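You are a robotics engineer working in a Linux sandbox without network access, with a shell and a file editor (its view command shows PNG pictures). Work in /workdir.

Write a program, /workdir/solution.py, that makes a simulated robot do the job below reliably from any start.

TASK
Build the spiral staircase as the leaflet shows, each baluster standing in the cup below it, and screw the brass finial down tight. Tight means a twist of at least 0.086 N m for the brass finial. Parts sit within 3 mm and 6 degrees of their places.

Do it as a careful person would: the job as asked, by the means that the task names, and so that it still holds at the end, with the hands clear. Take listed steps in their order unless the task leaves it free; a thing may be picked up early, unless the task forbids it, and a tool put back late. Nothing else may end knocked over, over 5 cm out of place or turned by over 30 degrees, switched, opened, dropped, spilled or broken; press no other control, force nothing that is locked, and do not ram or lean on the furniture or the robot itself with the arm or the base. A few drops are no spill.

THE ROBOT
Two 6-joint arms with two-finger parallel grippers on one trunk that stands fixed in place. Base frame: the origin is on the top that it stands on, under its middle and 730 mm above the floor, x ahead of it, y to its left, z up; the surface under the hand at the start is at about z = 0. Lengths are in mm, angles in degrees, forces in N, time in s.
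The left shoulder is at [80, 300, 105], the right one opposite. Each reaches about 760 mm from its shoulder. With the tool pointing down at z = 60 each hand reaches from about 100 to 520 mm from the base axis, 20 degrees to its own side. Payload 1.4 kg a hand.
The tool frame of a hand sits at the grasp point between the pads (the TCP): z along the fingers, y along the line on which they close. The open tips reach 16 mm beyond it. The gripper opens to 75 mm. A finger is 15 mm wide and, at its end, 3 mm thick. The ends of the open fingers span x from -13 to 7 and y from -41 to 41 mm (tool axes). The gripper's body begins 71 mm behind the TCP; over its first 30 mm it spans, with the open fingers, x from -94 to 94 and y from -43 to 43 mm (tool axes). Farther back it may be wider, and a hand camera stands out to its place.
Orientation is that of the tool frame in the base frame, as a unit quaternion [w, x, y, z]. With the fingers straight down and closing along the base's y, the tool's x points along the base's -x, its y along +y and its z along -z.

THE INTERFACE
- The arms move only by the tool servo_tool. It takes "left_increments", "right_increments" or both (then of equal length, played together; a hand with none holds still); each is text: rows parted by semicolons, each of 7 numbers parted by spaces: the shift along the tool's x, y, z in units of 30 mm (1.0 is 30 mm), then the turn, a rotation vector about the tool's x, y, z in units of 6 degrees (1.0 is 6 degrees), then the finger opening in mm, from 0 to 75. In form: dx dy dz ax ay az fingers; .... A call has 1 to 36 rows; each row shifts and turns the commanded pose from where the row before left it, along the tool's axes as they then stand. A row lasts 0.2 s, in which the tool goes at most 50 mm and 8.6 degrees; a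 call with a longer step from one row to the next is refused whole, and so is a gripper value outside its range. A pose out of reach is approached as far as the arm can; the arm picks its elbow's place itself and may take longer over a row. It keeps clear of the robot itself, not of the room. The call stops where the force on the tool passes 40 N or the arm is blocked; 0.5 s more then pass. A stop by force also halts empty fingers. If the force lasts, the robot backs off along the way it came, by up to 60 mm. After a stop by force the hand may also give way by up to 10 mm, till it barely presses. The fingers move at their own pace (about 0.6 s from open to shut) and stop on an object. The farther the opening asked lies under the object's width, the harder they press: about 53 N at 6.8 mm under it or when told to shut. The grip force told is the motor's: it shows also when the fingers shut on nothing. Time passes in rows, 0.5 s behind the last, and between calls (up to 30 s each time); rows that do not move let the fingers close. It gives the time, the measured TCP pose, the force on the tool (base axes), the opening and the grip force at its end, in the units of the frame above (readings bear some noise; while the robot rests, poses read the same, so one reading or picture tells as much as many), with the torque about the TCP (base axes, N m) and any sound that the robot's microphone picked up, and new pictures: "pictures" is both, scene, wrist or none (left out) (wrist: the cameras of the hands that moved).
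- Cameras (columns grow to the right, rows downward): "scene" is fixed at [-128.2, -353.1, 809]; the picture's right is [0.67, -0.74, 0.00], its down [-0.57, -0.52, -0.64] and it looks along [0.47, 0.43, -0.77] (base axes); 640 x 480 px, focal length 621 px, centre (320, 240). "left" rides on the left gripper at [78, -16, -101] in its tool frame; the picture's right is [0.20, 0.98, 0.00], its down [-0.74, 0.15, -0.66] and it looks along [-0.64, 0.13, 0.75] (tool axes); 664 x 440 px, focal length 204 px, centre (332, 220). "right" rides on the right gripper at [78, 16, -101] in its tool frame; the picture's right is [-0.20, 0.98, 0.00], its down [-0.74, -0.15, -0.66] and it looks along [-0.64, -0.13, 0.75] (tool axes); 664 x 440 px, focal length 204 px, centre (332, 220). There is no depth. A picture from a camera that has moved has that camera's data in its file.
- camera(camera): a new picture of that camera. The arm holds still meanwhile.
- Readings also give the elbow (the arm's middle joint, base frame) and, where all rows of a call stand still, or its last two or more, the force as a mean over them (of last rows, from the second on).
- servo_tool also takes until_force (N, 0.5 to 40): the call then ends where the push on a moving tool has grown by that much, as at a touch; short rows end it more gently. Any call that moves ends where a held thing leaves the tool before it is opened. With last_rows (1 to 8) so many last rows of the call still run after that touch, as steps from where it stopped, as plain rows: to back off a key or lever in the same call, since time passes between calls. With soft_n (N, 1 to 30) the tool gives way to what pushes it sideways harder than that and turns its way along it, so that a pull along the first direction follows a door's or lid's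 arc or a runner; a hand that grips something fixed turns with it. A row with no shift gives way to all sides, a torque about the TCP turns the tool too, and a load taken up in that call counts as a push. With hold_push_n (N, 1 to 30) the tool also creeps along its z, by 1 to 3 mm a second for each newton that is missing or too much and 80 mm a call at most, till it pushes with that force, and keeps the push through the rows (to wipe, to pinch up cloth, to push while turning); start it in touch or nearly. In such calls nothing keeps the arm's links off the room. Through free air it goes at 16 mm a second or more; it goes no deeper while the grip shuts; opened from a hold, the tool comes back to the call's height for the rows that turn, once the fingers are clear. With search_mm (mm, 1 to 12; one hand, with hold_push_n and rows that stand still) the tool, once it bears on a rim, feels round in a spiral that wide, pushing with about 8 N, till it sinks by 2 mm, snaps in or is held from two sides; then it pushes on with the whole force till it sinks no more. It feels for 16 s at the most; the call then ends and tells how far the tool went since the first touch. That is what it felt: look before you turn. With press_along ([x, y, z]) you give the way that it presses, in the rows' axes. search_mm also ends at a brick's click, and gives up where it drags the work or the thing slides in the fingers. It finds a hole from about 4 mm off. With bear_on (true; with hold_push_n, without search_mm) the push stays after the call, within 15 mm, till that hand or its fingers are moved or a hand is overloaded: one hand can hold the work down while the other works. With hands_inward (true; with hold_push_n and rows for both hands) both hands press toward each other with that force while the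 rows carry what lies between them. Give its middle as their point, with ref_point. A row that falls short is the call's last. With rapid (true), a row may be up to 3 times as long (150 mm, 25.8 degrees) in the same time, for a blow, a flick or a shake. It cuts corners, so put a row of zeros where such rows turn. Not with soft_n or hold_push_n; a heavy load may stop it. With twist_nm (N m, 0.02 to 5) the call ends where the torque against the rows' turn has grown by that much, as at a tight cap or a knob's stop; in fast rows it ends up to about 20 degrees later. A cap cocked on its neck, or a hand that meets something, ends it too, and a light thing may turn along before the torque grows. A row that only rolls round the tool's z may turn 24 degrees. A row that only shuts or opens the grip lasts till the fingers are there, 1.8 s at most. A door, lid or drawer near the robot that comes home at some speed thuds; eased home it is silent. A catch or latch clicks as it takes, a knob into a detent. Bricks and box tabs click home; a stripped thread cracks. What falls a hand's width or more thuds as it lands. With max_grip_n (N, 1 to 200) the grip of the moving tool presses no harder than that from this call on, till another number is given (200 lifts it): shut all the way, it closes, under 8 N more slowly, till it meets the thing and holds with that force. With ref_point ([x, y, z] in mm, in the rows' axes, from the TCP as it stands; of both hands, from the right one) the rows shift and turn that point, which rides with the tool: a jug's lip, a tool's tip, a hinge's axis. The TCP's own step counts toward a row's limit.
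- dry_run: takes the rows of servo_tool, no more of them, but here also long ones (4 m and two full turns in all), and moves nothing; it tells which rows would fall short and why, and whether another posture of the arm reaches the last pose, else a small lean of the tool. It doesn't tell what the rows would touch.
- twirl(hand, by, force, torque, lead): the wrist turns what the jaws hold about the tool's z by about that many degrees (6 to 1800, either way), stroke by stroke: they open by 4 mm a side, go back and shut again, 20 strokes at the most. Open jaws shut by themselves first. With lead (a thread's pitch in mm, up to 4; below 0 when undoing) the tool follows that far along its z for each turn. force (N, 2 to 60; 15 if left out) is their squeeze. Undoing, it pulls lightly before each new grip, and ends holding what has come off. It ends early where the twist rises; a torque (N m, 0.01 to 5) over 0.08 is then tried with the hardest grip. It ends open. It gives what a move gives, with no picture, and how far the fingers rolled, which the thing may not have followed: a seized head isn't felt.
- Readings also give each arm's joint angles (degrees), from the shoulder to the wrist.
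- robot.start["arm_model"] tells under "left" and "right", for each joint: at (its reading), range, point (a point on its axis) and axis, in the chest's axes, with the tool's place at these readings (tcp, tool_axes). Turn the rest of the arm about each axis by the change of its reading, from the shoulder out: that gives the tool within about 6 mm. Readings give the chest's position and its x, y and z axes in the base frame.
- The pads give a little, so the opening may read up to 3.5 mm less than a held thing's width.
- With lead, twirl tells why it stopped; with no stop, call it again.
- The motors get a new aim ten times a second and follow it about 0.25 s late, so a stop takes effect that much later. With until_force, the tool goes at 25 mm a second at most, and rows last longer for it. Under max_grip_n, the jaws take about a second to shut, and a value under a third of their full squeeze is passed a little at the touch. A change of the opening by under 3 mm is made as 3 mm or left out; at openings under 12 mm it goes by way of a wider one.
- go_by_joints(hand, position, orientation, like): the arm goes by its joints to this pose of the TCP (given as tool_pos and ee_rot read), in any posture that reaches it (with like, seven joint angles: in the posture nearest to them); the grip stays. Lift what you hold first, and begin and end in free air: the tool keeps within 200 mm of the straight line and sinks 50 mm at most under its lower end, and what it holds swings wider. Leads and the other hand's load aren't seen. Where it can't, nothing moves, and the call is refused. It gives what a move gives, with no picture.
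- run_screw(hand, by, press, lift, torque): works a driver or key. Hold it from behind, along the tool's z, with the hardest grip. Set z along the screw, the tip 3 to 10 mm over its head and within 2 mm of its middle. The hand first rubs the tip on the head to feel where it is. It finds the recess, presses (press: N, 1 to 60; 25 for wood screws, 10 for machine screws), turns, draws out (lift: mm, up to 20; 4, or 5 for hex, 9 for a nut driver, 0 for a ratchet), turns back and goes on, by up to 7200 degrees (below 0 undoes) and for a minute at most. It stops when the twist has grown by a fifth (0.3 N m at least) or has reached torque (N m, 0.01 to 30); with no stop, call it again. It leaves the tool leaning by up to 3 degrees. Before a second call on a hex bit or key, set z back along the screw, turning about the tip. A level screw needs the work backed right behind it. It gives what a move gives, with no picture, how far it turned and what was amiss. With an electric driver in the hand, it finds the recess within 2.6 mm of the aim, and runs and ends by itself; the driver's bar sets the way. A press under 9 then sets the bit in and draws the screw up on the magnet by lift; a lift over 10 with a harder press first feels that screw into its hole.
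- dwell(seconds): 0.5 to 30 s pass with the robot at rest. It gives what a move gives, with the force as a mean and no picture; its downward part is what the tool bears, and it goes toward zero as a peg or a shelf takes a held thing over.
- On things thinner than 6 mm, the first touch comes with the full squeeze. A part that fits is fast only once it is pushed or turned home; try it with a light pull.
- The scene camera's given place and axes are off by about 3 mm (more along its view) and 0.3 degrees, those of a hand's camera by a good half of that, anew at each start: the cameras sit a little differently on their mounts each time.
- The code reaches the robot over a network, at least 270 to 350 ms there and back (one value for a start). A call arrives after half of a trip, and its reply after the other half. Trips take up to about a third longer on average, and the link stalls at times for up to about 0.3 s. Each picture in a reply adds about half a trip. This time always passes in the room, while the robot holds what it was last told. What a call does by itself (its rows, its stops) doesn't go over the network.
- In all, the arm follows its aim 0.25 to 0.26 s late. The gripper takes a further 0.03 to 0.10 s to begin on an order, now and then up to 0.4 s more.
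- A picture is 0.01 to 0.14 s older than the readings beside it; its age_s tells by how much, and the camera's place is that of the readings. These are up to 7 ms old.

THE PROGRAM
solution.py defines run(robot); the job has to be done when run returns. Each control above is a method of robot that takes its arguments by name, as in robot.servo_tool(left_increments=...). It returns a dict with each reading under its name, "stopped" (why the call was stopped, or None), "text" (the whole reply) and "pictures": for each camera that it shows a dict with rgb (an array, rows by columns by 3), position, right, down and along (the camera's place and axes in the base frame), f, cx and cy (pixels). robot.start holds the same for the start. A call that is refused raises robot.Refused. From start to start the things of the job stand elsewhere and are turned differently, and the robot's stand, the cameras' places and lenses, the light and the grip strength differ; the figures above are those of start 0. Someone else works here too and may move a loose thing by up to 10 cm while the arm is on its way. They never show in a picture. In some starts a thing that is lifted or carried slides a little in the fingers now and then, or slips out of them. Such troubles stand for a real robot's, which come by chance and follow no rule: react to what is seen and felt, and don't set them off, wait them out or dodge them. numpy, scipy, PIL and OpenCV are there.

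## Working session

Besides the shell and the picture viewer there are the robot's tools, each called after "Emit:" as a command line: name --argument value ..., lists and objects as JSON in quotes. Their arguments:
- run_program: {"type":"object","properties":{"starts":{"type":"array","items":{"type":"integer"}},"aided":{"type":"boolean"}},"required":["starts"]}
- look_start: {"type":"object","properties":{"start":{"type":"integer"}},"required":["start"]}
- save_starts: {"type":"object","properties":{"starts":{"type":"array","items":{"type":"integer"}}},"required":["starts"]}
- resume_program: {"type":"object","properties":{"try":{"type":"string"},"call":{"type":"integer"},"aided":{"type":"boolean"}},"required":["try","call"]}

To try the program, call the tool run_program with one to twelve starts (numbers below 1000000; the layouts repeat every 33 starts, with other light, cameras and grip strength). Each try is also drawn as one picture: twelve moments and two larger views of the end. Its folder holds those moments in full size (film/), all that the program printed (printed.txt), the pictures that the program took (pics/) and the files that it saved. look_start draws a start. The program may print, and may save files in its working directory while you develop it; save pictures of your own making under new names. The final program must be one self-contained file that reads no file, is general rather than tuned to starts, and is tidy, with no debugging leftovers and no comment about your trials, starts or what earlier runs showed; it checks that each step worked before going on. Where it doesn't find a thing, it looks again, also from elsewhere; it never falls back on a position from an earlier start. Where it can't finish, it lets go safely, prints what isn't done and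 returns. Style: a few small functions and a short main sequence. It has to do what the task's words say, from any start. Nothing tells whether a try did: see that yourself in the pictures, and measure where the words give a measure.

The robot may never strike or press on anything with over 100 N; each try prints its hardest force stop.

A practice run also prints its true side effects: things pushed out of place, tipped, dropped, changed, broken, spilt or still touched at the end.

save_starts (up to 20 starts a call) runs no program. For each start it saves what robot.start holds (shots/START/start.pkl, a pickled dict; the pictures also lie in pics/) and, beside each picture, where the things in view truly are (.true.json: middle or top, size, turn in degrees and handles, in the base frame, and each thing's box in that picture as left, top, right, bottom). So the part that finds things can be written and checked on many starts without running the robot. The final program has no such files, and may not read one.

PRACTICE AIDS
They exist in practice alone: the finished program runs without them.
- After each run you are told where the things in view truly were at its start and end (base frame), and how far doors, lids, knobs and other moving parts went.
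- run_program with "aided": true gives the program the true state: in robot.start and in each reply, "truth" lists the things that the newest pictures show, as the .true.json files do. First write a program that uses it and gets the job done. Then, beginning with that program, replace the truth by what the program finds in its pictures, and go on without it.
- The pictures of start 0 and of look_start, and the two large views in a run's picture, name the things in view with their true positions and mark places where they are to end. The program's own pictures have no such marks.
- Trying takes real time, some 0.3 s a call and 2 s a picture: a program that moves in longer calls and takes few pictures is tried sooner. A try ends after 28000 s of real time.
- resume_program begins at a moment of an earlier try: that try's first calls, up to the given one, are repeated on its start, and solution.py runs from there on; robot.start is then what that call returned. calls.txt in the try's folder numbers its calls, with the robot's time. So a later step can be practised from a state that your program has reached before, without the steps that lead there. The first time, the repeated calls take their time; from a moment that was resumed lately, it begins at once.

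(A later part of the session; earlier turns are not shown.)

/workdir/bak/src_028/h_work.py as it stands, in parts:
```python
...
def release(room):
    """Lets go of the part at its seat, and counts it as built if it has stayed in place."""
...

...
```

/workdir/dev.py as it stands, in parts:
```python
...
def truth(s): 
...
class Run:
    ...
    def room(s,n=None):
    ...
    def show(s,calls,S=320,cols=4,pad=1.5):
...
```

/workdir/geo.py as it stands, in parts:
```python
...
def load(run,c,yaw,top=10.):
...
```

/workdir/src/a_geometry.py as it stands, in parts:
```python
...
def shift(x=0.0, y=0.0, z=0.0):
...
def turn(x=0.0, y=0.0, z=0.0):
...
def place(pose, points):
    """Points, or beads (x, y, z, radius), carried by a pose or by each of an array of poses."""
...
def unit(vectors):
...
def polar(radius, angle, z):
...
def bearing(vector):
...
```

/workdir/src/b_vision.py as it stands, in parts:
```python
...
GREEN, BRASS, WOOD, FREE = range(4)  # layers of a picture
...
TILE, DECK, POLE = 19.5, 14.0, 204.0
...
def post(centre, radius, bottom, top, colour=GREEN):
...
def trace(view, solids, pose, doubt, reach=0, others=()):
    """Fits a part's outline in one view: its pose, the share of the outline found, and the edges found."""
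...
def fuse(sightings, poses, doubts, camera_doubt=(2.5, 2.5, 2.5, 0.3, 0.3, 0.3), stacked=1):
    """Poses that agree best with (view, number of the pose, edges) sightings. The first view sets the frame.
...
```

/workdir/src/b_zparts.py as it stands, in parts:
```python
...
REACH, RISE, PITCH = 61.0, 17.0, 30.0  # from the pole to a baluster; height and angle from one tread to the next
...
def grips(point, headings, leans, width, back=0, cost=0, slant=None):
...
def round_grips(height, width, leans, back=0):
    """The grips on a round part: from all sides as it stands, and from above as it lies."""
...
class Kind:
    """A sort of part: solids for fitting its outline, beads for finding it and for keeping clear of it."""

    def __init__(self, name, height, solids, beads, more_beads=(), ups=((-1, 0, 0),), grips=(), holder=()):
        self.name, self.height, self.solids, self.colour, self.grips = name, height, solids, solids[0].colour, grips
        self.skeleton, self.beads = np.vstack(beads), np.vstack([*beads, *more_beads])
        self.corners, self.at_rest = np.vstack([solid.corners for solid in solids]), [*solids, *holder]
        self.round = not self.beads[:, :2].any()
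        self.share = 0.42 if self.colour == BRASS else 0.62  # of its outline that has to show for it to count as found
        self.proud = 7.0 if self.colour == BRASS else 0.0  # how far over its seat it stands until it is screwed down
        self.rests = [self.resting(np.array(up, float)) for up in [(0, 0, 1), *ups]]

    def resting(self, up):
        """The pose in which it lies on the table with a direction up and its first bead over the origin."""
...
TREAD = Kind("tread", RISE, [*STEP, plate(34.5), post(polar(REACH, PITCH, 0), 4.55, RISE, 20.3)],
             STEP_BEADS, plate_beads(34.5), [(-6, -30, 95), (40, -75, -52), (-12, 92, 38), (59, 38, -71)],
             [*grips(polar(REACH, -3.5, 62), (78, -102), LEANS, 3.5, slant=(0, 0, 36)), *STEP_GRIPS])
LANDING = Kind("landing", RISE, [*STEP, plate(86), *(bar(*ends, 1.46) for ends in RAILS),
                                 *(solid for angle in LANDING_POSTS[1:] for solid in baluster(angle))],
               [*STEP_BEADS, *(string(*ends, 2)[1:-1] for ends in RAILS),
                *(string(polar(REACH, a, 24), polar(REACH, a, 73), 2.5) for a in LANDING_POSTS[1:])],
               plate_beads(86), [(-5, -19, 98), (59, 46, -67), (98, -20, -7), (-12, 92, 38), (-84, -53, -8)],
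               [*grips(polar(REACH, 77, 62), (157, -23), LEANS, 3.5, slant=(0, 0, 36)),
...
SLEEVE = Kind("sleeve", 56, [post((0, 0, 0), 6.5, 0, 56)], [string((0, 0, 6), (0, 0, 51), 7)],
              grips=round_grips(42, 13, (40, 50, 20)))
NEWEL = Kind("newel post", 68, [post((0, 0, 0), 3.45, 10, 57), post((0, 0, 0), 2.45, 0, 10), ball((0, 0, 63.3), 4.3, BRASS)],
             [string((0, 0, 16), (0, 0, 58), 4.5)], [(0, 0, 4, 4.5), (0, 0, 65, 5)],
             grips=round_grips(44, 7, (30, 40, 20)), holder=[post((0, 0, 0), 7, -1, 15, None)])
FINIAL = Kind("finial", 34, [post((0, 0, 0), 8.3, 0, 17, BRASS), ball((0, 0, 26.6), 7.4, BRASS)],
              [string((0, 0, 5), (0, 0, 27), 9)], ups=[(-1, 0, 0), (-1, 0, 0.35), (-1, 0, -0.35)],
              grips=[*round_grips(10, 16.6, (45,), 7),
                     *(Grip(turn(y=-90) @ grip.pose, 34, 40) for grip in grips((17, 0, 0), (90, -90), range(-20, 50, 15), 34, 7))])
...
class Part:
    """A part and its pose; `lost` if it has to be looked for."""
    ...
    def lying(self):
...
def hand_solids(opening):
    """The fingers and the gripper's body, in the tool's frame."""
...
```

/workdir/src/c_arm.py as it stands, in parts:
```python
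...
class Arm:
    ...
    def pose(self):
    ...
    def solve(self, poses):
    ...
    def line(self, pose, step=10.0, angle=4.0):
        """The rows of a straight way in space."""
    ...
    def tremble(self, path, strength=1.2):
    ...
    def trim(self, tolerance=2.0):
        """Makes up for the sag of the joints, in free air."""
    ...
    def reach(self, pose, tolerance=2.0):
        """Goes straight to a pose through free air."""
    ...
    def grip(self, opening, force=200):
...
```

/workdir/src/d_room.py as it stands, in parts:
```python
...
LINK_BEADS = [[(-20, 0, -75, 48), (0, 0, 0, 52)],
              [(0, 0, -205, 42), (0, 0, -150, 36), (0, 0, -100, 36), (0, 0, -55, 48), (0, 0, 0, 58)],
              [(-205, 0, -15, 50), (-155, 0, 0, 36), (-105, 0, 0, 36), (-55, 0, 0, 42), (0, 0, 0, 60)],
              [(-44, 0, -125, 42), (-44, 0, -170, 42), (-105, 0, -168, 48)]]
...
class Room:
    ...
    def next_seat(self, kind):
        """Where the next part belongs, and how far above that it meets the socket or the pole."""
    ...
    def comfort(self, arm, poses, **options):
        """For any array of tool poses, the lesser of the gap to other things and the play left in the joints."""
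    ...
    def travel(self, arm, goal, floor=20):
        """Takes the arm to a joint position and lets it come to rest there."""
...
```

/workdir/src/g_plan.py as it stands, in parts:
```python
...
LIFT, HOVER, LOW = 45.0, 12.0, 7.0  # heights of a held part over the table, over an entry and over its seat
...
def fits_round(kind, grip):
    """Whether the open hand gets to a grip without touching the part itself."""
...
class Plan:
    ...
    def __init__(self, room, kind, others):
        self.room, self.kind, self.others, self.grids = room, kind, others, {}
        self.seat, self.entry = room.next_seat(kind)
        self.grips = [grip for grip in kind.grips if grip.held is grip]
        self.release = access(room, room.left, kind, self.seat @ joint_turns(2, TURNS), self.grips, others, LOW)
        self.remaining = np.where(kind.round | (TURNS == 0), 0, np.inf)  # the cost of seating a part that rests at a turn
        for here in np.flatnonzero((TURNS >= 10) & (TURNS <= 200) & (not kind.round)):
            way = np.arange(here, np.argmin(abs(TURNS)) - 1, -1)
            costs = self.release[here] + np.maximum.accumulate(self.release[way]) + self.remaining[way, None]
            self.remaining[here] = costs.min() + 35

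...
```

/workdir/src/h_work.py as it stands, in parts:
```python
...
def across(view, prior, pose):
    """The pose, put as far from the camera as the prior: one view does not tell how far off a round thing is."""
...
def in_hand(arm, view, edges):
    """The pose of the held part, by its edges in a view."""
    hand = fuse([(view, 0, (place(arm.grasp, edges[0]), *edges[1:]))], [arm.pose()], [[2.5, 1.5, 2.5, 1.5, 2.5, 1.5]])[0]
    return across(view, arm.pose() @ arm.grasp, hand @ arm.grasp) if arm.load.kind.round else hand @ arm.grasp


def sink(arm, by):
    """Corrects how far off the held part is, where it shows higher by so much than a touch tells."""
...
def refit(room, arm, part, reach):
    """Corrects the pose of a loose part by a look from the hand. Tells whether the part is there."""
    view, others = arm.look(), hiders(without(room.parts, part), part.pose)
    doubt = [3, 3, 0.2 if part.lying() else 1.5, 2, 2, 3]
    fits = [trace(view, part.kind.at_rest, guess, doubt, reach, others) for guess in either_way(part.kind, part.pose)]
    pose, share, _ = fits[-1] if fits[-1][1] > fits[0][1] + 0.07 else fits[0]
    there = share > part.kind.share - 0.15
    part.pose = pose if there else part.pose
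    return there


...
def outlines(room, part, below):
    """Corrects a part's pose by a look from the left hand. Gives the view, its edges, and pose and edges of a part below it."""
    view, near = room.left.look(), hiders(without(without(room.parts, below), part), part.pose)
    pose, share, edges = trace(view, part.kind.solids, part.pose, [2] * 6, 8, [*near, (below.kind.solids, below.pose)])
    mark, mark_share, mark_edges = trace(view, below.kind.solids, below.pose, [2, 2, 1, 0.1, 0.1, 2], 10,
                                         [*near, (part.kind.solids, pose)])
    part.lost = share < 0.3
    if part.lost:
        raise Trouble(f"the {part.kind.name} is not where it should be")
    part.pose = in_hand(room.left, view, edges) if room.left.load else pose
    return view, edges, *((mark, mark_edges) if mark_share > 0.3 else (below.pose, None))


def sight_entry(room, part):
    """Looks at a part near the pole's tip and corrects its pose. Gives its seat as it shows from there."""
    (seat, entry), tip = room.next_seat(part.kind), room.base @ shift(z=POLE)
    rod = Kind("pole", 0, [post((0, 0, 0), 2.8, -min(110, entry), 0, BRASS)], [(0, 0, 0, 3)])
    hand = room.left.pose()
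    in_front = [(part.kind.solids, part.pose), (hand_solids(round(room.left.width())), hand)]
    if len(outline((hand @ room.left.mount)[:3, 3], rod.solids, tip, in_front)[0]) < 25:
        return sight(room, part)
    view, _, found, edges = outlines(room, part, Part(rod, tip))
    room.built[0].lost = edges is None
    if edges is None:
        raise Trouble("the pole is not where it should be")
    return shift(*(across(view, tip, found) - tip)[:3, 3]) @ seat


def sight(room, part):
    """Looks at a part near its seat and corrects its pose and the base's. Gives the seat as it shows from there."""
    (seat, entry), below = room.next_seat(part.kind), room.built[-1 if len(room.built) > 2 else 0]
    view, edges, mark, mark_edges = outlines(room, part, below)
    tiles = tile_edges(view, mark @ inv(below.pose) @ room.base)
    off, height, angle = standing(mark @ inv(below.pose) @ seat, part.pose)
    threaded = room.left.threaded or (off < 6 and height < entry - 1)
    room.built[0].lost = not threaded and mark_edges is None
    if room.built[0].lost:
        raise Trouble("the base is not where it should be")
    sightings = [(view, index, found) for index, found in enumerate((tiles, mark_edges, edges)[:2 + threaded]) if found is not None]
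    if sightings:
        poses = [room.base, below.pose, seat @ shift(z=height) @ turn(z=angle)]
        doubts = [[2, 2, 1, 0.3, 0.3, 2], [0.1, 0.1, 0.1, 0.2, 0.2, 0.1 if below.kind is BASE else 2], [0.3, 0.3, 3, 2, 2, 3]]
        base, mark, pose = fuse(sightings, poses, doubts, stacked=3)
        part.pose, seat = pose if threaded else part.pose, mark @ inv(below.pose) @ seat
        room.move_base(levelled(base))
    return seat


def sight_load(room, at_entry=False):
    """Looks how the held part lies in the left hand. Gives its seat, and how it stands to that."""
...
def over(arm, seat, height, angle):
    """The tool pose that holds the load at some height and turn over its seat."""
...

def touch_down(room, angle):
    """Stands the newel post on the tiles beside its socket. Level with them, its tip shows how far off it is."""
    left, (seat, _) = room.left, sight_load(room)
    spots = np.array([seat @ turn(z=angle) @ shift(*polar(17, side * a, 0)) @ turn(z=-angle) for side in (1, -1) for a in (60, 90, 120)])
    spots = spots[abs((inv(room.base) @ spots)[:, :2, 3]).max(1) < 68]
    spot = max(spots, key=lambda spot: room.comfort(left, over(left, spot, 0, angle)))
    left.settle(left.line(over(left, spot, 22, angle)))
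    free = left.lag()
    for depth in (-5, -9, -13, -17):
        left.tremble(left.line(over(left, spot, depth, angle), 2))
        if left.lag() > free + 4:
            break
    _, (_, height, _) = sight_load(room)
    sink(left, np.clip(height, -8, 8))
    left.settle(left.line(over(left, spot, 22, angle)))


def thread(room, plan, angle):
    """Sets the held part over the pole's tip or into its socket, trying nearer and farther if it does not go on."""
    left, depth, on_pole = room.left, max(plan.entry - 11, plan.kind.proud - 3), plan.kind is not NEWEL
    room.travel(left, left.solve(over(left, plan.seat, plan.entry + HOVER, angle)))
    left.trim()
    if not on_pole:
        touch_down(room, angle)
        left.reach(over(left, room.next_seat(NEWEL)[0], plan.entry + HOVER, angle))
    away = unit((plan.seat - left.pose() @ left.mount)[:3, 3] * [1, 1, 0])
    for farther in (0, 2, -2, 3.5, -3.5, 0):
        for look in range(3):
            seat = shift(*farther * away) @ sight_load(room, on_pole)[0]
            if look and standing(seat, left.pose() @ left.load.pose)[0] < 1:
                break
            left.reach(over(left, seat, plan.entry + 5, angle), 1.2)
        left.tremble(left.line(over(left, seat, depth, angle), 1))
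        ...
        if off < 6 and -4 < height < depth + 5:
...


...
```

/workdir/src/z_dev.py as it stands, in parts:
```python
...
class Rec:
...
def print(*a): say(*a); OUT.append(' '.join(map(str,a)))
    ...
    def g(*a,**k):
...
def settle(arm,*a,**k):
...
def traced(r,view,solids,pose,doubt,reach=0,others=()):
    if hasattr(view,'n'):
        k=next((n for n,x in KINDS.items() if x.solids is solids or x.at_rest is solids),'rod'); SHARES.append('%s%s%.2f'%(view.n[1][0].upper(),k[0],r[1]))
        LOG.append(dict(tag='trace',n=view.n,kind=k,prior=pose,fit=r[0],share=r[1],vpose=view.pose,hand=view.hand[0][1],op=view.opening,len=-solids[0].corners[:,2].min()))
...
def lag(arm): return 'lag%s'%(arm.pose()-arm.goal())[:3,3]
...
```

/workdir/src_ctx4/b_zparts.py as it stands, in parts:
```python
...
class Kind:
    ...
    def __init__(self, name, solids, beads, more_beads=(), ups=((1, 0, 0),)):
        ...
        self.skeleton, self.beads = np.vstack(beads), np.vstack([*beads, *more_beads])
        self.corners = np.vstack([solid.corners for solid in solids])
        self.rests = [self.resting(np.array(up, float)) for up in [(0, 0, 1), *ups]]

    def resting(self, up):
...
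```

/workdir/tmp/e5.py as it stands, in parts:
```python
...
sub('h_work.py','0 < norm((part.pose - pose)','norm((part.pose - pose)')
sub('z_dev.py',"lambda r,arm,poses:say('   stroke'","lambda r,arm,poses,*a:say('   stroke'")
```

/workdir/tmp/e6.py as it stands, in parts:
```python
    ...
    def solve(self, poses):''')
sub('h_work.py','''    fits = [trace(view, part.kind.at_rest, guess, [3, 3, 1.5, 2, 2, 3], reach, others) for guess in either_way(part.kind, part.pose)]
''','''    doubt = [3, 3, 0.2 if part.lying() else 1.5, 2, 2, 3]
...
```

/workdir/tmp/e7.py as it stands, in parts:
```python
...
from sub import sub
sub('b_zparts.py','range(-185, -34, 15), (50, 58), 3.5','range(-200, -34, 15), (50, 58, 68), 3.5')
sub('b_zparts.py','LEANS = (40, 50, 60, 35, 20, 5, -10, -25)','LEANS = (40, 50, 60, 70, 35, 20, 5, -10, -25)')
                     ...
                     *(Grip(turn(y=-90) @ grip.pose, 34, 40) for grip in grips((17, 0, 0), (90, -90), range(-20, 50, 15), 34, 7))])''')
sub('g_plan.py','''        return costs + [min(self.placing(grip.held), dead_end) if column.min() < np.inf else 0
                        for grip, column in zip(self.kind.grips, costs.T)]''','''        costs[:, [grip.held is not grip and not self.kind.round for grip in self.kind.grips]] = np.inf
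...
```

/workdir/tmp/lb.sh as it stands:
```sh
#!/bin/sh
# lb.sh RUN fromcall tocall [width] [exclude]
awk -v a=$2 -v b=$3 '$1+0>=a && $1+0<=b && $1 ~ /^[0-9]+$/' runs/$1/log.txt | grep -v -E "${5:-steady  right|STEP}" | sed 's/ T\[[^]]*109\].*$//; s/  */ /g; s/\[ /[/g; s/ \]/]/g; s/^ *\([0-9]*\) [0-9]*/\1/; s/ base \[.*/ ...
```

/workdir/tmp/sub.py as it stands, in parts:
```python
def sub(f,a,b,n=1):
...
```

```bash
cd /workdir && export OMP_NUM_THREADS=1 && python - <<'E'
exec(open('dev.py').read())
out=[]
for s in range(33):
    try: T=[t for t in truth(s) if 'finial' in t['name']]
    except Exception: continue
    if T: out.append('%d:t%s z%d'%(s,T[0].get('tilt'),T[0]['centre'][2]))
print(*out)
E
grep -h -E "refit.*finial" runs/036_start{0,4,18,24,25,10,3}/log.txt | sed 's/  */ /g' | cut -c1-120 | awk 'NR%2==1' | head -24
```

```text
0:t115 z12 1:t111 z11 2:t93 z9 3:t93 z9 4:t93 z9 5:t93 z9 6:t93 z14 7:t93 z14 8:t98 z14 9:t93 z9 10:t93 z9 11:t93 z14 12:t93 z9 13:t93 z9 14:t93 z9 15:t115 z12 16:t93 z9 17:t93 z9 18:t93 z9 19:t104 z10 20:t93 z9 21:t93 z9 22:t93 z9 23:t93 z9 24:t93 z9 25:t93 z14 26:t93 z9 27:t93 z9 28:t115 z12 29:t93 z14 30:t93 z9 31:t93 z14 32:t93 z14
 710 1954 refit True finial [238.2 229.5 10.7] y76 T[240 227 12] y-90 t115 lag[-0.6 -0. -0.7] Lf0.70 Lf0.55
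 714 1963 refit True finial [238. 229.7 11. ] y75 T[240 227 12] y-90 t115 lag[-1.6 0.6 -1.2] Lf0.76 Lf0.60
 692 1959 refit True finial [479.9 147.1 7. ] y-169 T[482 155 9] y27 t93 lag[0.1 0.6 0. ] Lf0.67 Lf0.54
 745 2134 refit True finial [173. 82.5 7.2] y-150 T[178 75 9] y-57 t93 lag[-0.4 1.2 -1. ] Lf0.77 Lf0.55
 749 2143 refit True finial [170.9 82.1 9.7] y21 T[178 75 9] y-57 t93 lag[-0.2 1.2 -0.3] Lf0.78 Lf0.43
 735 2084 refit True finial [296.1 62.1 6.4] y166 T[295 59 9] y-36 t93 lag[-0.6 -0.5 -2.1] Rf0.86 Rf0.44
 758 2156 refit True finial [167.1 41. 13.2] y-60 T[169 35 9] y37 t93 lag[-0.3 -0.6 0.7] Lf0.77 Lf0.53
 760 2063 refit True finial [139. 157.1 0.3] y-98 T[141 162 9] y82 t93 lag[-0.1 0.7 -1. ] Lf0.54 Lf0.75
 770 2090 refit True finial [138.7 151.8 -1. ] y-101 T[141 162 9] y82 t93 lag[ 0.1 1. -0.8] Lf0.68 Lf0.50
 787 2143 refit True finial [168.6 -78.1 11.5] y-1 T[170 -75 9] y105 t93 lag[-0.5 0.1 -2.8] Lf0.77 Lf0.44
 794 2161 refit True finial [171.7 -79.2 10.6] y3 T[170 -75 9] y105 t93 lag[-0.6 0.8 -0.1] Lf0.63 Lf0.45
 666 1868 refit True finial [340. 73.5 14.5] y-177 T[340 76 14] y-4 t93 lag[-0.4 0.8 -2. ] Lf0.73 Lf0.42
 670 1878 refit True finial [339.1 72.9 16.1] y-151 T[340 76 14] y-4 t93 lag[-0.6 0.3 -1.7] Lf0.70 Lf0.52
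 717 2018 refit True finial [167.3 85.5 10.4] y30 T[167 90 9] y-3 t93 lag[-0.7 0.8 -0.6] Lf0.83 Lf0.62
 721 2028 refit True finial [168.3 84.2 9.5] y120 T[167 90 9] y-3 t93 lag[ 0.2 0.1 -1.5] Lf0.72 Lf0.45
 726 1976 refit True finial [125.6 0. 9.1] y13 T[124 1 9] y-127 t93 lag[ 0.7 -0.5 1.1] Lf0.68 Lf0.48
 818 2257 refit True finial [157.1 456.8 7.9] y-93 T[151 454 9] y-165 t93 lag[-0.9 -0.2 -1.6] Lf0.87 Lf0.55
 822 2267 refit True finial [157. 458.7 8. ] y-80 T[151 454 9] y-165 t93 lag[ 0.6 -0.3 -0.4] Lf0.86 Lf0.45
```

```bash
cd /workdir && export OMP_NUM_THREADS=1 && cat > tmp/e1.py <<'E'
exec(open('/workdir/tmp/sub.py').read())
sub('b_zparts.py','''ups=((-1, 0, 0),), grips=(), holder=()):''','''ups=((-1, 0, 0),), grips=(), holder=(), crown=()):''')
sub('b_zparts.py','''        self.corners, self.at_rest = np.vstack([solid.corners for solid in solids]), [*solids, *holder]
''','''        self.corners = np.vstack([solid.corners for solid in solids])
        self.at_rest, self.seated = [*solids, *holder], [*solids, *crown]  # with what shows close by before and after the job
''')
sub('b_zparts.py','''              grips=round_grips(42, 13, (40, 50, 20)))''','''              grips=round_grips(42, 13, (40, 50, 20)), crown=[post((0, 0, 0), 2.8, 56, 68, BRASS)])''')
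sub('h_work.py','''trace(view, below.kind.solids, below.pose, [2, 2, 1, 0.1, 0.1, 2], 10,''','''trace(view, below.kind.seated, below.pose, [2, 2, 1, 0.1, 0.1, 2], 10,''')
s=open('/workdir/src/h_work.py').read()
a=s.index('def sight_entry('); b=s.index('def sight(')
s=s[:a]+'''def sight_entry(room, part):
    """Looks at a part near the pole's tip and corrects its pose. Gives its seat as it shows from there."""
    (seat, entry), tip = room.next_seat(part.kind), room.base @ shift(z=POLE)
    rod = Kind("pole", 0, [post((0, 0, 0), 2.8, -min(110, entry), 0, BRASS)], [(0, 0, 0, 3)])
    mark = room.built[-1] if part.kind is FINIAL else Part(rod, tip)
    view, _, found, edges = outlines(room, part, mark)
    if edges is None or len(edges[0]) < 20:
        return sight(room, part)
    return shift(*(across(view, tip, found @ inv(mark.pose) @ tip) - tip)[:3, 3]) @ seat


'''+s[b:]
a=s.index('def touch_down('); b=s.index('    away = unit(')
s=s[:a]+'''def touch_down(room, plan, angle):
    """Stands the newel post on the tiles, or the finial on the pole's tip, beside its place.

    Level with what it stands on, it shows how far off it is."""
    left, on_pole = room.left, plan.kind is FINIAL
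    seat, hover = sight_load(room, on_pole)[0], plan.entry + HOVER
    level, aside, bearings = (plan.entry, 6, (90, -90)) if on_pole else (0, 17, (60, 90, 120, -60, -90, -120))
    spots = [seat @ shift(*polar(aside, angle + by, 0)) for by in bearings]
    spot = max((spot for spot in spots if abs((inv(room.base) @ spot)[:2, 3]).max() < 68),
               key=lambda spot: room.comfort(left, over(left, spot, level, angle)))
    left.reach(over(left, spot, hover, angle))
    free = left.lag()
    for depth in (5, 9, 13, 17):
        left.tremble(left.line(over(left, spot, level - depth, angle), 2))
        if left.lag() > free + 4:
            break
    _, (_, height, _) = sight_load(room, on_pole)
    sink(left, np.clip(height - level, -8, 8))
    left.settle(left.line(over(left, spot, hover, angle)))
    left.reach(over(left, room.next_seat(plan.kind)[0], hover, angle))


def thread(room, plan, angle):
    """Sets the held part over the pole's tip or into its socket, trying nearer and farther if it does not go on."""
    left, depth, on_pole = room.left, max(plan.entry - 11, plan.kind.proud - 3), plan.kind is not NEWEL
    hover = over(left, plan.seat, plan.entry + HOVER, angle)
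    room.travel(left, left.solve(shift(z=18 * (room.comfort(left, shift(z=18) @ hover) > 3)) @ hover))
    left.trim()
    left.reach(hover)
    if plan.kind in (NEWEL, FINIAL):
        touch_down(room, plan, angle)
'''+s[b:]
open('/workdir/src/h_work.py','w').write(s)
sub('h_work.py','''    hand = fuse([(view, 0, (place(arm.grasp, edges[0]), *edges[1:]))], [arm.pose()], [[2.5, 1.5, 2.5, 1.5, 2.5, 1.5]])[0]
''','''    doubt = [2.5, 1.5, 2.5, 1.5, 0.4 if arm.load.kind is FINIAL else 2.5, 1.5]
    hand = fuse([(view, 0, (place(arm.grasp, edges[0]), *edges[1:]))], [arm.pose()], [doubt])[0]
''')
sub('h_work.py','''    doubt = [3, 3, 0.2 if part.lying() else 1.5, 2, 2, 3]''','''    doubt = [3, 3, 0.2, 0.3, 0.3, 3] if part.lying() else [3, 3, 1.5, 2, 2, 3]''')
sub('g_plan.py','''        self.remaining = np.where(''','''        self.release[:, [kind.round and grip.pose[2, 0] > 0 for grip in self.grips]] = np.inf  # the camera has to see under it
        self.remaining = np.where(''')
sub('z_dev.py','if x.solids is solids or x.at_rest is solids','if x.solids is solids or x.at_rest is solids or x.seated is solids')
E
python tmp/e1.py; cat tmp/plan.py | cut -c1-260; cat tmp/s12.py | cut -c1-260
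```

```text
exec(open('dev.py').read())
CEN={'stair tread':(TREAD,(29.5,6.4,36.5)),'stair landing':(LANDING,(29.5,21,36.5)),'pole sleeve':(SLEEVE,(0,0,28)),'newel post':(NEWEL,(0,0,34)),'brass finial':(FINIAL,(0,0,17))}
def alltruth(s):
    T={}
    for f in glob.glob(f'shots/{s}/pics/*.true.json'):
        for t in json.load(open(f))['things']: T[t['name'],tuple(t['centre'])]=t
    return list(T.values())
def true_room(s):
    class R: start=pickle.load(open(f'shots/{s}/start.pkl','rb'))
    room=Room(R); T=alltruth(s); b=[t for t in T if t['name']=='tiled stair base'][0]
    room.built=[Part(BASE,shift(*b['centre'][:2],DECK)@turn(z=b['yaw']))]
    sl=[t for t in T if 'sleeve' in t['name'] or 'newel' in t['name']]
    x0,y0=(sl[0]['centre'][0],sl[0]['centre'][1]+50*('newel' in sl[0]['name'])) if sl else (242,{6:120,25:320}[s])
    for t in T:
        if t['name'] in CEN:
            k,c=CEN[t['name']]
            if k.round: P=turn(z=t['yaw'] if k is not FINIAL else (s*97)%360)@turn(y=t['tilt'])
            else:
                r=rotation(k.rests[1]); P=turn(*unit(r)*t['tilt']); P=turn(z=t['yaw']-bearing(P[:3,0]))@P
            room.loose.append(Part(k,shift(*t['centre'])@P@shift(*-np.array(c))))
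    e=y0-322; room.walls=[[(0,-1,0,y0+345)],[(-1,0,.2,x0+283),(0,-1,0,y0-140),(0,0,1,-275)],[(0,1,0,-(e-15)),(0,0,1,-88),(-1,0,0,x0+160)],[(-1,0,.2,x0+283),(0,1,0,-(e-25))],[(0,1,0,-e),(0,0,1,-20),(-1,0,0,x0-30)],[(0,1,0,-(e-150)),(0,0,1,-155),(-1,0,0,x0-30)]]
    for a in room.arms: a.aim=a.solve(tool(a.root+polar(180,20*a.side*(a.side<0),250),20*a.side*(a.side<0),35))
    return room
def gname(g): return '~'*(g.held is not g)+gname0(g.held)
def gname0(g): return '%s%.0f/%.0f'%('h' if g.width==17.7 else 'e' if g.width==28.4 else 'b' if g.cost else '',bearing(-g.pose[:3,0]) if abs(g.pose[2,2])>.99 else bearing(g.pose[:3,1])-90,np.degrees(np.arctan2(-g.pose[2,0],-g.pose[2,2])))
if __name__=='__main__' and len(sys.argv)>1:
  for s in map(int,sys.argv[1:]):
    room=true_room(s); t0=time.time(); out=[]
    for kind in (NEWEL,*[TREAD]*7,LANDING,SLEEVE,FINIAL):
        parts=[p for p in room.loose if p.kind is kind]; note=''; pick=0
        for i in range(3*bool(parts)):
            pick=move=None
            for room.margin in MARGINS:
                plan=Plan(room,kind,room.parts); pick=plan.best_pick(parts)
                if pick: break
                move=plan.possible() and plan.best_restaging(parts)
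                if move: break
            if room.margin<3: note+=' m%d'%room.margin
            if pick or not move: break
            arm,part,g,pose=move; note+=' S%s(%s)'%(arm.name[0],gname(g)); part.pose=pose
        if pick:
            part,g=pick; room.loose.remove(part); c,way=plan.way_down(g.held); d=0 if kind.round else way[-1,1]; note+=' %s d%d c%d'%(gname(g),d,c)
            for _ in range(4):
                if d:
                    part.pose=plan.seat@turn(z=d)
                    for room.margin in MARGINS:
                        plan=Plan(room,kind,room.parts); pk=plan.best_pick([part])
                        if pk: break
                    if room.margin<3: note+=' m%d'%room.margin
                    if not pk: note+='>FAIL'; break
                    g=pk[1]; d=plan.way_down(g,part.pose)[1][-1,1]; note+='>%s d%d'%(gname(g),d)
        elif pick is None: note+=' FAIL %s'%[p.middle()[:2].round() for p in parts]; room.loose.remove(parts[0])
        else: note+=' -'
        room.built.append(Part(kind,room.next_seat(kind)[0])); out.append(kind.name[:2]+note)
    print(s,round(time.time()-t0),'|'.join(out),flush=True)
exec(open('dev.py').read())
src=open('tmp/plan.py').read(); exec(src[src.index('def gname(g)'):src.index("if __name__")])
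def why(room,part,top=5):
    k=part.kind; others=without(room.parts,part); print(k.name,part.middle().round(),'up',part.pose[2,:3],'yaw %.0f'%bearing(part.pose[:3,0]))
    for arm in room.arms:
        T=part.pose@np.array([g.pose for g in k.grips]); P=np.array([backed(T,d) for d in (0,18,36)]+[shift(z=45)@T]); sl=(2*slack(arm.solve(P))-4).min(0)
        ok=[i for i in np.argsort(-sl) if sl[i]>-4 and fits_round(k,k.grips[i])]; W=room.walls; res=[]
        for i in ok:
            g=k.grips[i]; q=arm.solve(P[:,i]); room.walls=[]; c0=room.clearance(arm,q,opening=g.opening,parts=[]).min(); c1=room.clearance(arm,q[:3],opening=g.opening,parts=others).min(); cw=[]
            for w in W: room.walls=[w]; cw.append(room.clearance(arm,q,opening=g.opening,parts=[]).min())
            room.walls=W; res.append((min(c0,c1,*cw,sl[i]),'%s j%.0f f%.0f p%.0f w%d:%.0f'%(gname(g),sl[i],c0,c1,np.argmin(cw),min(cw))))
        print('  ',arm.name,len(ok),[r[1] for r in sorted(res)[::-1][:top]])
```

```bash
cd /workdir && grep -E "slipped|thud|askew" runs/0[23][0-9]_*/log.txt | sed 's/runs.//; s/.log.txt//; s/  */ /g' | cut -c1-110; echo; n=$(grep -m1 -E "slipped" runs/036_start7/log.txt | awk '{print $1}'); sh tmp/lb.sh 036_start7 $((n-22)) $((n+40)) 150 "steady  right|STEP" | head -30; n=$(grep -m1 -E "askew" runs/036_start9/log.txt | awk '{print $1}'); sh tmp/lb.sh 036_start9 $((n-22)) $((n+60)) 150 "steady  right|STEP" | head -40
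```

```text
027_start3: 144 399 Trouble: the tread has slipped from the left hand.
027_start3: 155 426 !! servo_tool None {'heard': 'thud'}
028_start14: 412 1109 !! servo_tool None {'heard': 'thud'}
029_start0: 311 862 !! servo_tool None {'heard': 'thud'}
029_start18: 223 622 !! servo_tool None {'heard': 'thud'}
029_start7: 451 1187 !! servo_tool stopped in row 5 (left hand): the held thing left the tool; the commanded p
029_start7: 455 1201 Trouble: the tread has slipped from the left hand.
034_start26: 628 1690 !! servo_tool None {'heard': 'thud'}
036_start0: 734 2026 !! servo_tool None {'heard': 'thud, thud'}
036_start1: 267 788 Trouble: the newel post has slipped from the left hand.
036_start9: 266 699 Trouble: the tread lies askew in the fingers.

35 study left . 10
246 lags 0 5 1 -0 2 -0 -0 1 2 -1 -1 way [[159.0, 5], [7.0, 0]]
246 set_home 0.0
247 sight [-0 -0 4] a-2 hand[0 2 -0][0 -0 -2] w2 lag[-0 0 -1] Lt0.78 Lt0.90
249 sight [-0 -0 7] a-0 hand[0 2 -0][0 -0 -2] w2 lag[-0 -0 0] Lt0.82 Lt0.89
253 accept True [-0 0 -1] [0 1 0] tread [380 75 83] y-111 T[371 82 84] y-111 t2 Lt0.80 Lt0.91
253 take left tread@[354 -161 5] b-65/50 False
257 refit True tread [386 -154 43] y2 T[376 -147 42] y2 t0 lag[-1 0 2] Lt0.82
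259 refit True tread [386 -155 44] y2 T[376 -147 42] y2 t0 lag[-1 -0 2] Lt0.77
261 refit True tread [385 -155 45] y2 T[376 -147 42] y2 t0 lag[0 0 1] Lt0.80
266 Trouble: the tread lies askew in the fingers.
266 steady left
269 set_aside left
269 Trouble: there is no place for the tread.
269 steady left
272 set_aside left
272 Trouble: there is no place for the tread.
272 steady left
275 set_aside left
275 Trouble: there is no place for the tread.
275 steady left
278 set_aside left
278 Trouble: there is no place for the tread.
278 steady left
281 set_aside left
281 Trouble: there is no place for the tread.
281 steady left
284 set_aside left
284 Trouble: there is no place for the tread.
284 steady left
286 set_aside left
286 Trouble: there is no place for the tread.
286 steady left
288 set_aside left
288 Trouble: there is no place for the tread.
288 steady left
```

```bash
cd /workdir && ls runs/036_start7 runs/036_start9 | head -30
```

```text
runs/036_start7:
calls.txt
film
film.png
log.pkl
log.txt
pics
printed.txt
solution.py

runs/036_start9:
calls.txt
film
film.png
log.pkl
log.txt
pics
printed.txt
solution.py
```

```bash
cd /workdir && grep -E "Trouble|!!" runs/036_start7/log.txt | cut -c1-150 | head; n=$(grep -m1 -E "not where it should" runs/036_start7/log.txt | awk '{print $1}'); sh tmp/lb.sh 036_start7 $((n-22)) $((n+40)) 150 "steady  right|STEP" | head -30; sh tmp/lb.sh 029_start7 436 470 150 | head -14; cat runs/036_start7/printed.txt | cut -c1-600 | head -20;  python - <<'E'
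exec(open('dev.py').read())
r=Run('036_start9'); r.show([257,259,261,266],320,4,2.0)
E
```

```text
 344   895 Trouble: the left arm cannot reach a pose.
 454  1227   !! servo_tool stopped in row 25 (left hand): the held thing left the tool; the commanded pose is now the {}
 454  1227 Trouble: the left arm was stopped: stopped in row 25 (left hand): the held thing left the tool; the commanded pose is now the measured one.
 571  1551 Trouble: neither hand can get at the next tread.
 573  1559 Trouble: neither hand can get at the next tread.
 575  1569 Trouble: neither hand can get at the next tread.
 577  1579 Trouble: neither hand can get at the next tread.
 579  1589 Trouble: neither hand can get at the next tread.
 581  1599 Trouble: neither hand can get at the next tread.
 583  1609 Trouble: neither hand can get at the next tread.
35 study left . 10
451 !! servo_tool stopped in row 5 (left hand): the held thing left the tool; the commanded pose is now the {'heard': 'thud'}
455 Trouble: the tread has slipped from the left hand.
455 steady left
459 refit False tread [233 333 245] y95 T[226 298 41] y-70 t2 lag[-0 0 -0] Lt0.50 Lr0.00 Lt0.15
built 7 real 1804 troubles 9 ['Trouble: neither hand can get at the next tread.']
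```

View /workdir/tmp/a.png

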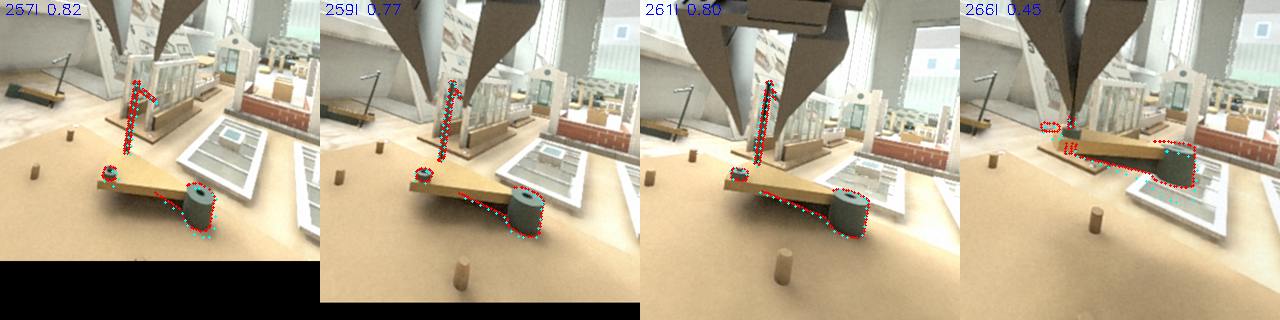

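```bash
cd /workdir && export OMP_NUM_THREADS=1 && cat > tmp/s17.py <<'E'
exec(open('dev.py').read())
# which grips are clear of the table in a fallen rest and in (a tilted) rest 1?
def floor_gap(poses,opening):
    C=np.pad(np.vstack([s.corners for s in hand_solids(opening)]),((0,0),(0,1)))
    B=np.vstack([C,[(x,-18,-116,r) for x,r in ((10,12),(35,12),(60,12),(90,24))],LINK_BEADS[3]])
    P=place(poses,B); return (P[...,2]-P[...,3]).min(-1)
fam={}
H=range(0,360,15); L=range(-165,180,15)
for z in (28,40,52): fam['bal%d'%z]=grips((REACH,0,z),H,[l for l in L if 30<=abs(l)<=150],3.5,back=10)
fam['hub']=grips((0,0,9),H,L,17.7,back=9)
fam['rail']=grips(polar(REACH,-3.5,62),(78,-102),L,3.5)
fam['railend']=grips(polar(REACH,-12,64),(78,-102),L,3.5,back=8)
fam['end']=grips((58.4,-12.4,60),(-12,168),L,28.4)
fam['rib']=grips((30,0,6),(0,180),L,3.5,back=12)
fam['std']=[g for g in TREAD.grips if g.held is g]
for kind in (TREAD,LANDING):
  for k in range(2,len(kind.rests)):
    print(kind.name,'rest',k,kind.rests[k][2,:3])
    for name,G in fam.items():
        if name=='std': G=[g for g in kind.grips if g.held is g]
        G=[g for g in G if fits_round(kind,g)]
        if not G: continue
        P=np.array([g.pose for g in G]); a=floor_gap(kind.rests[k]@P,G[0].opening); b=floor_gap(kind.rests[1]@P,G[0].opening)
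        T=[kind.resting(place(turn(*polar(22,t,0)),(0,0,1))@kind.rests[1][:3,:3]) for t in range(0,360,45)]
        c=np.max([floor_gap(t@P,G[0].opening) for t in T],0)
        m=np.minimum(a,b); i=m.argmax(); m2=np.minimum(a,c)
        print('   %-8s n%4d pick %3d direct %3d (best %.0f %.0f/%.0f) tilted %3d (best %.0f)'%(name,len(G),(a>-2).sum(),(m>-2).sum(),m[i],bearing(P[i][:3,1])-90,np.degrees(np.arctan2(-P[i][2,0],-P[i][2,2])),(m2>-2).sum(),m2.max()))
E
python tmp/s17.py
```

```text
tread rest 2 [ 0.4  -0.75 -0.52]
   bal28    n   2 pick   0 direct   0 (best -97 -90/-30) tilted   0 (best -97)
   bal40    n 136 pick  31 direct   0 (best -10 -90/-75) tilted   5 (best 7)
   bal52    n 104 pick  14 direct   0 (best -6 -90/-75) tilted   4 (best 0)
   hub      n 124 pick   0 direct   0 (best -86 30/90) tilted   0 (best -52)
   rail     n  32 pick   0 direct   0 (best -26 78/90) tilted   0 (best -10)
   railend  n  34 pick   8 direct   0 (best -15 78/90) tilted   3 (best 1)
   end      n  31 pick   0 direct   0 (best -35 -12/-60) tilted   0 (best -9)
   std      n  97 pick   0 direct   0 (best -56 -185/68) tilted   0 (best -56)
tread rest 3 [-0.12  0.92  0.38]
   bal28    n   2 pick   0 direct   0 (best -120 90/30) tilted   0 (best -120)
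   bal40    n 136 pick  66 direct  11 (best 6 -90/30) tilted  41 (best 8)
   bal52    n 104 pick  62 direct  13 (best 11 -90/30) tilted  33 (best 13)
   hub      n 124 pick   0 direct   0 (best -8 -30/45) tilted   0 (best -8)
   rail     n  32 pick  10 direct   2 (best 1 78/-30) tilted   5 (best 1)
   railend  n  34 pick   9 direct   3 (best 1 -102/45) tilted   5 (best 2)
   end      n  31 pick   0 direct   0 (best -16 -192/15) tilted   0 (best -16)
   std      n  97 pick  29 direct   3 (best 1 78/-25) tilted  25 (best 6)
tread rest 4 [ 0.59  0.38 -0.71]
   bal28    n   2 pick   0 direct   0 (best -154 -90/-30) tilted   0 (best -154)
   bal40    n 136 pick  22 direct   0 (best -53 -180/75) tilted   0 (best -15)
   bal52    n 104 pick  15 direct   0 (best -60 45/-60) tilted   0 (best -21)
   hub      n 124 pick   0 direct   0 (best -117 -210/-75) tilted   0 (best -94)
   rail     n  32 pick   0 direct   0 (best -75 -102/75) tilted   0 (best -45)
   railend  n  34 pick   0 direct   0 (best -78 -102/75) tilted   0 (best -48)
   end      n  31 pick   0 direct   0 (best -57 -192/90) tilted   0 (best -33)
   std      n  97 pick   0 direct   0 (best -53 -170/68) tilted   0 (best -47)
landing rest 2 [ 0.59  0.46 -0.67]
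   bal28    n   2 pick   0 direct   0 (best -150 90/30) tilted   0 (best -150)
   bal40    n  71 pick  16 direct   0 (best -45 30/-60) tilted   0 (best -6)
   bal52    n  39 pick   7 direct   0 (best -104 -165/105) tilted   0 (best -41)
   hub      n  39 pick   0 direct   0 (best -137 -180/-90) tilted   0 (best -119)
   rail     n   8 pick   0 direct   0 (best -150 -102/-75) tilted   0 (best -150)
   railend  n  24 pick   0 direct   0 (best -113 78/150) tilted   0 (best -72)
   std      n  65 pick   0 direct   0 (best -43 -170/68) tilted   0 (best -35)
landing rest 3 [ 0.98 -0.2  -0.07]
   bal28    n   2 pick   2 direct   2 (best 12 -90/-30) tilted   2 (best 12)
   bal40    n  71 pick  67 direct  12 (best 20 -90/-45) tilted  29 (best 49)
   bal52    n  39 pick  36 direct  13 (best 20 -90/-60) tilted  19 (best 35)
   hub      n  39 pick   0 direct   0 (best -94 -150/15) tilted   0 (best -94)
   rail     n   8 pick   8 direct   7 (best 14 -102/-60) tilted   8 (best 15)
   railend  n  24 pick  24 direct  15 (best 14 -102/-60) tilted  18 (best 17)
   std      n  65 pick  13 direct   9 (best 17 90/70) tilted  13 (best 44)
landing rest 4 [-0.12  0.92  0.38]
   bal28    n   2 pick   0 direct   0 (best -120 90/30) tilted   0 (best -120)
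   bal40    n  71 pick   4 direct   2 (best 7 -75/45) tilted   3 (best 7)
   bal52    n  39 pick   3 direct   3 (best 11 -75/45) tilted   3 (best 11)
   hub      n  39 pick   0 direct   0 (best -20 -150/15) tilted   0 (best -20)
   rail     n   8 pick   0 direct   0 (best -30 -102/15) tilted   0 (best -30)
   railend  n  24 pick   1 direct   1 (best 1 -102/45) tilted   1 (best 1)
   std      n  65 pick  35 direct  32 (best 34 -216/5) tilted  35 (best 61)
landing rest 5 [-0.84 -0.53 -0.08]
   bal28    n   2 pick   0 direct   0 (best -14 -90/-30) tilted   0 (best -14)
   bal40    n  71 pick  20 direct   3 (best -1 -105/-60) tilted  10 (best 1)
   bal52    n  39 pick  15 direct   2 (best -1 75/75) tilted   8 (best -0)
   hub      n  39 pick  34 direct   4 (best -1 -150/-30) tilted   7 (best 23)
   rail     n   8 pick   0 direct   0 (best -5 -102/-45) tilted   0 (best -5)
   railend  n  24 pick  11 direct   4 (best 4 78/75) tilted   7 (best 5)
   std      n  65 pick   3 direct   2 (best 1 30/40) tilted   3 (best 26)
```

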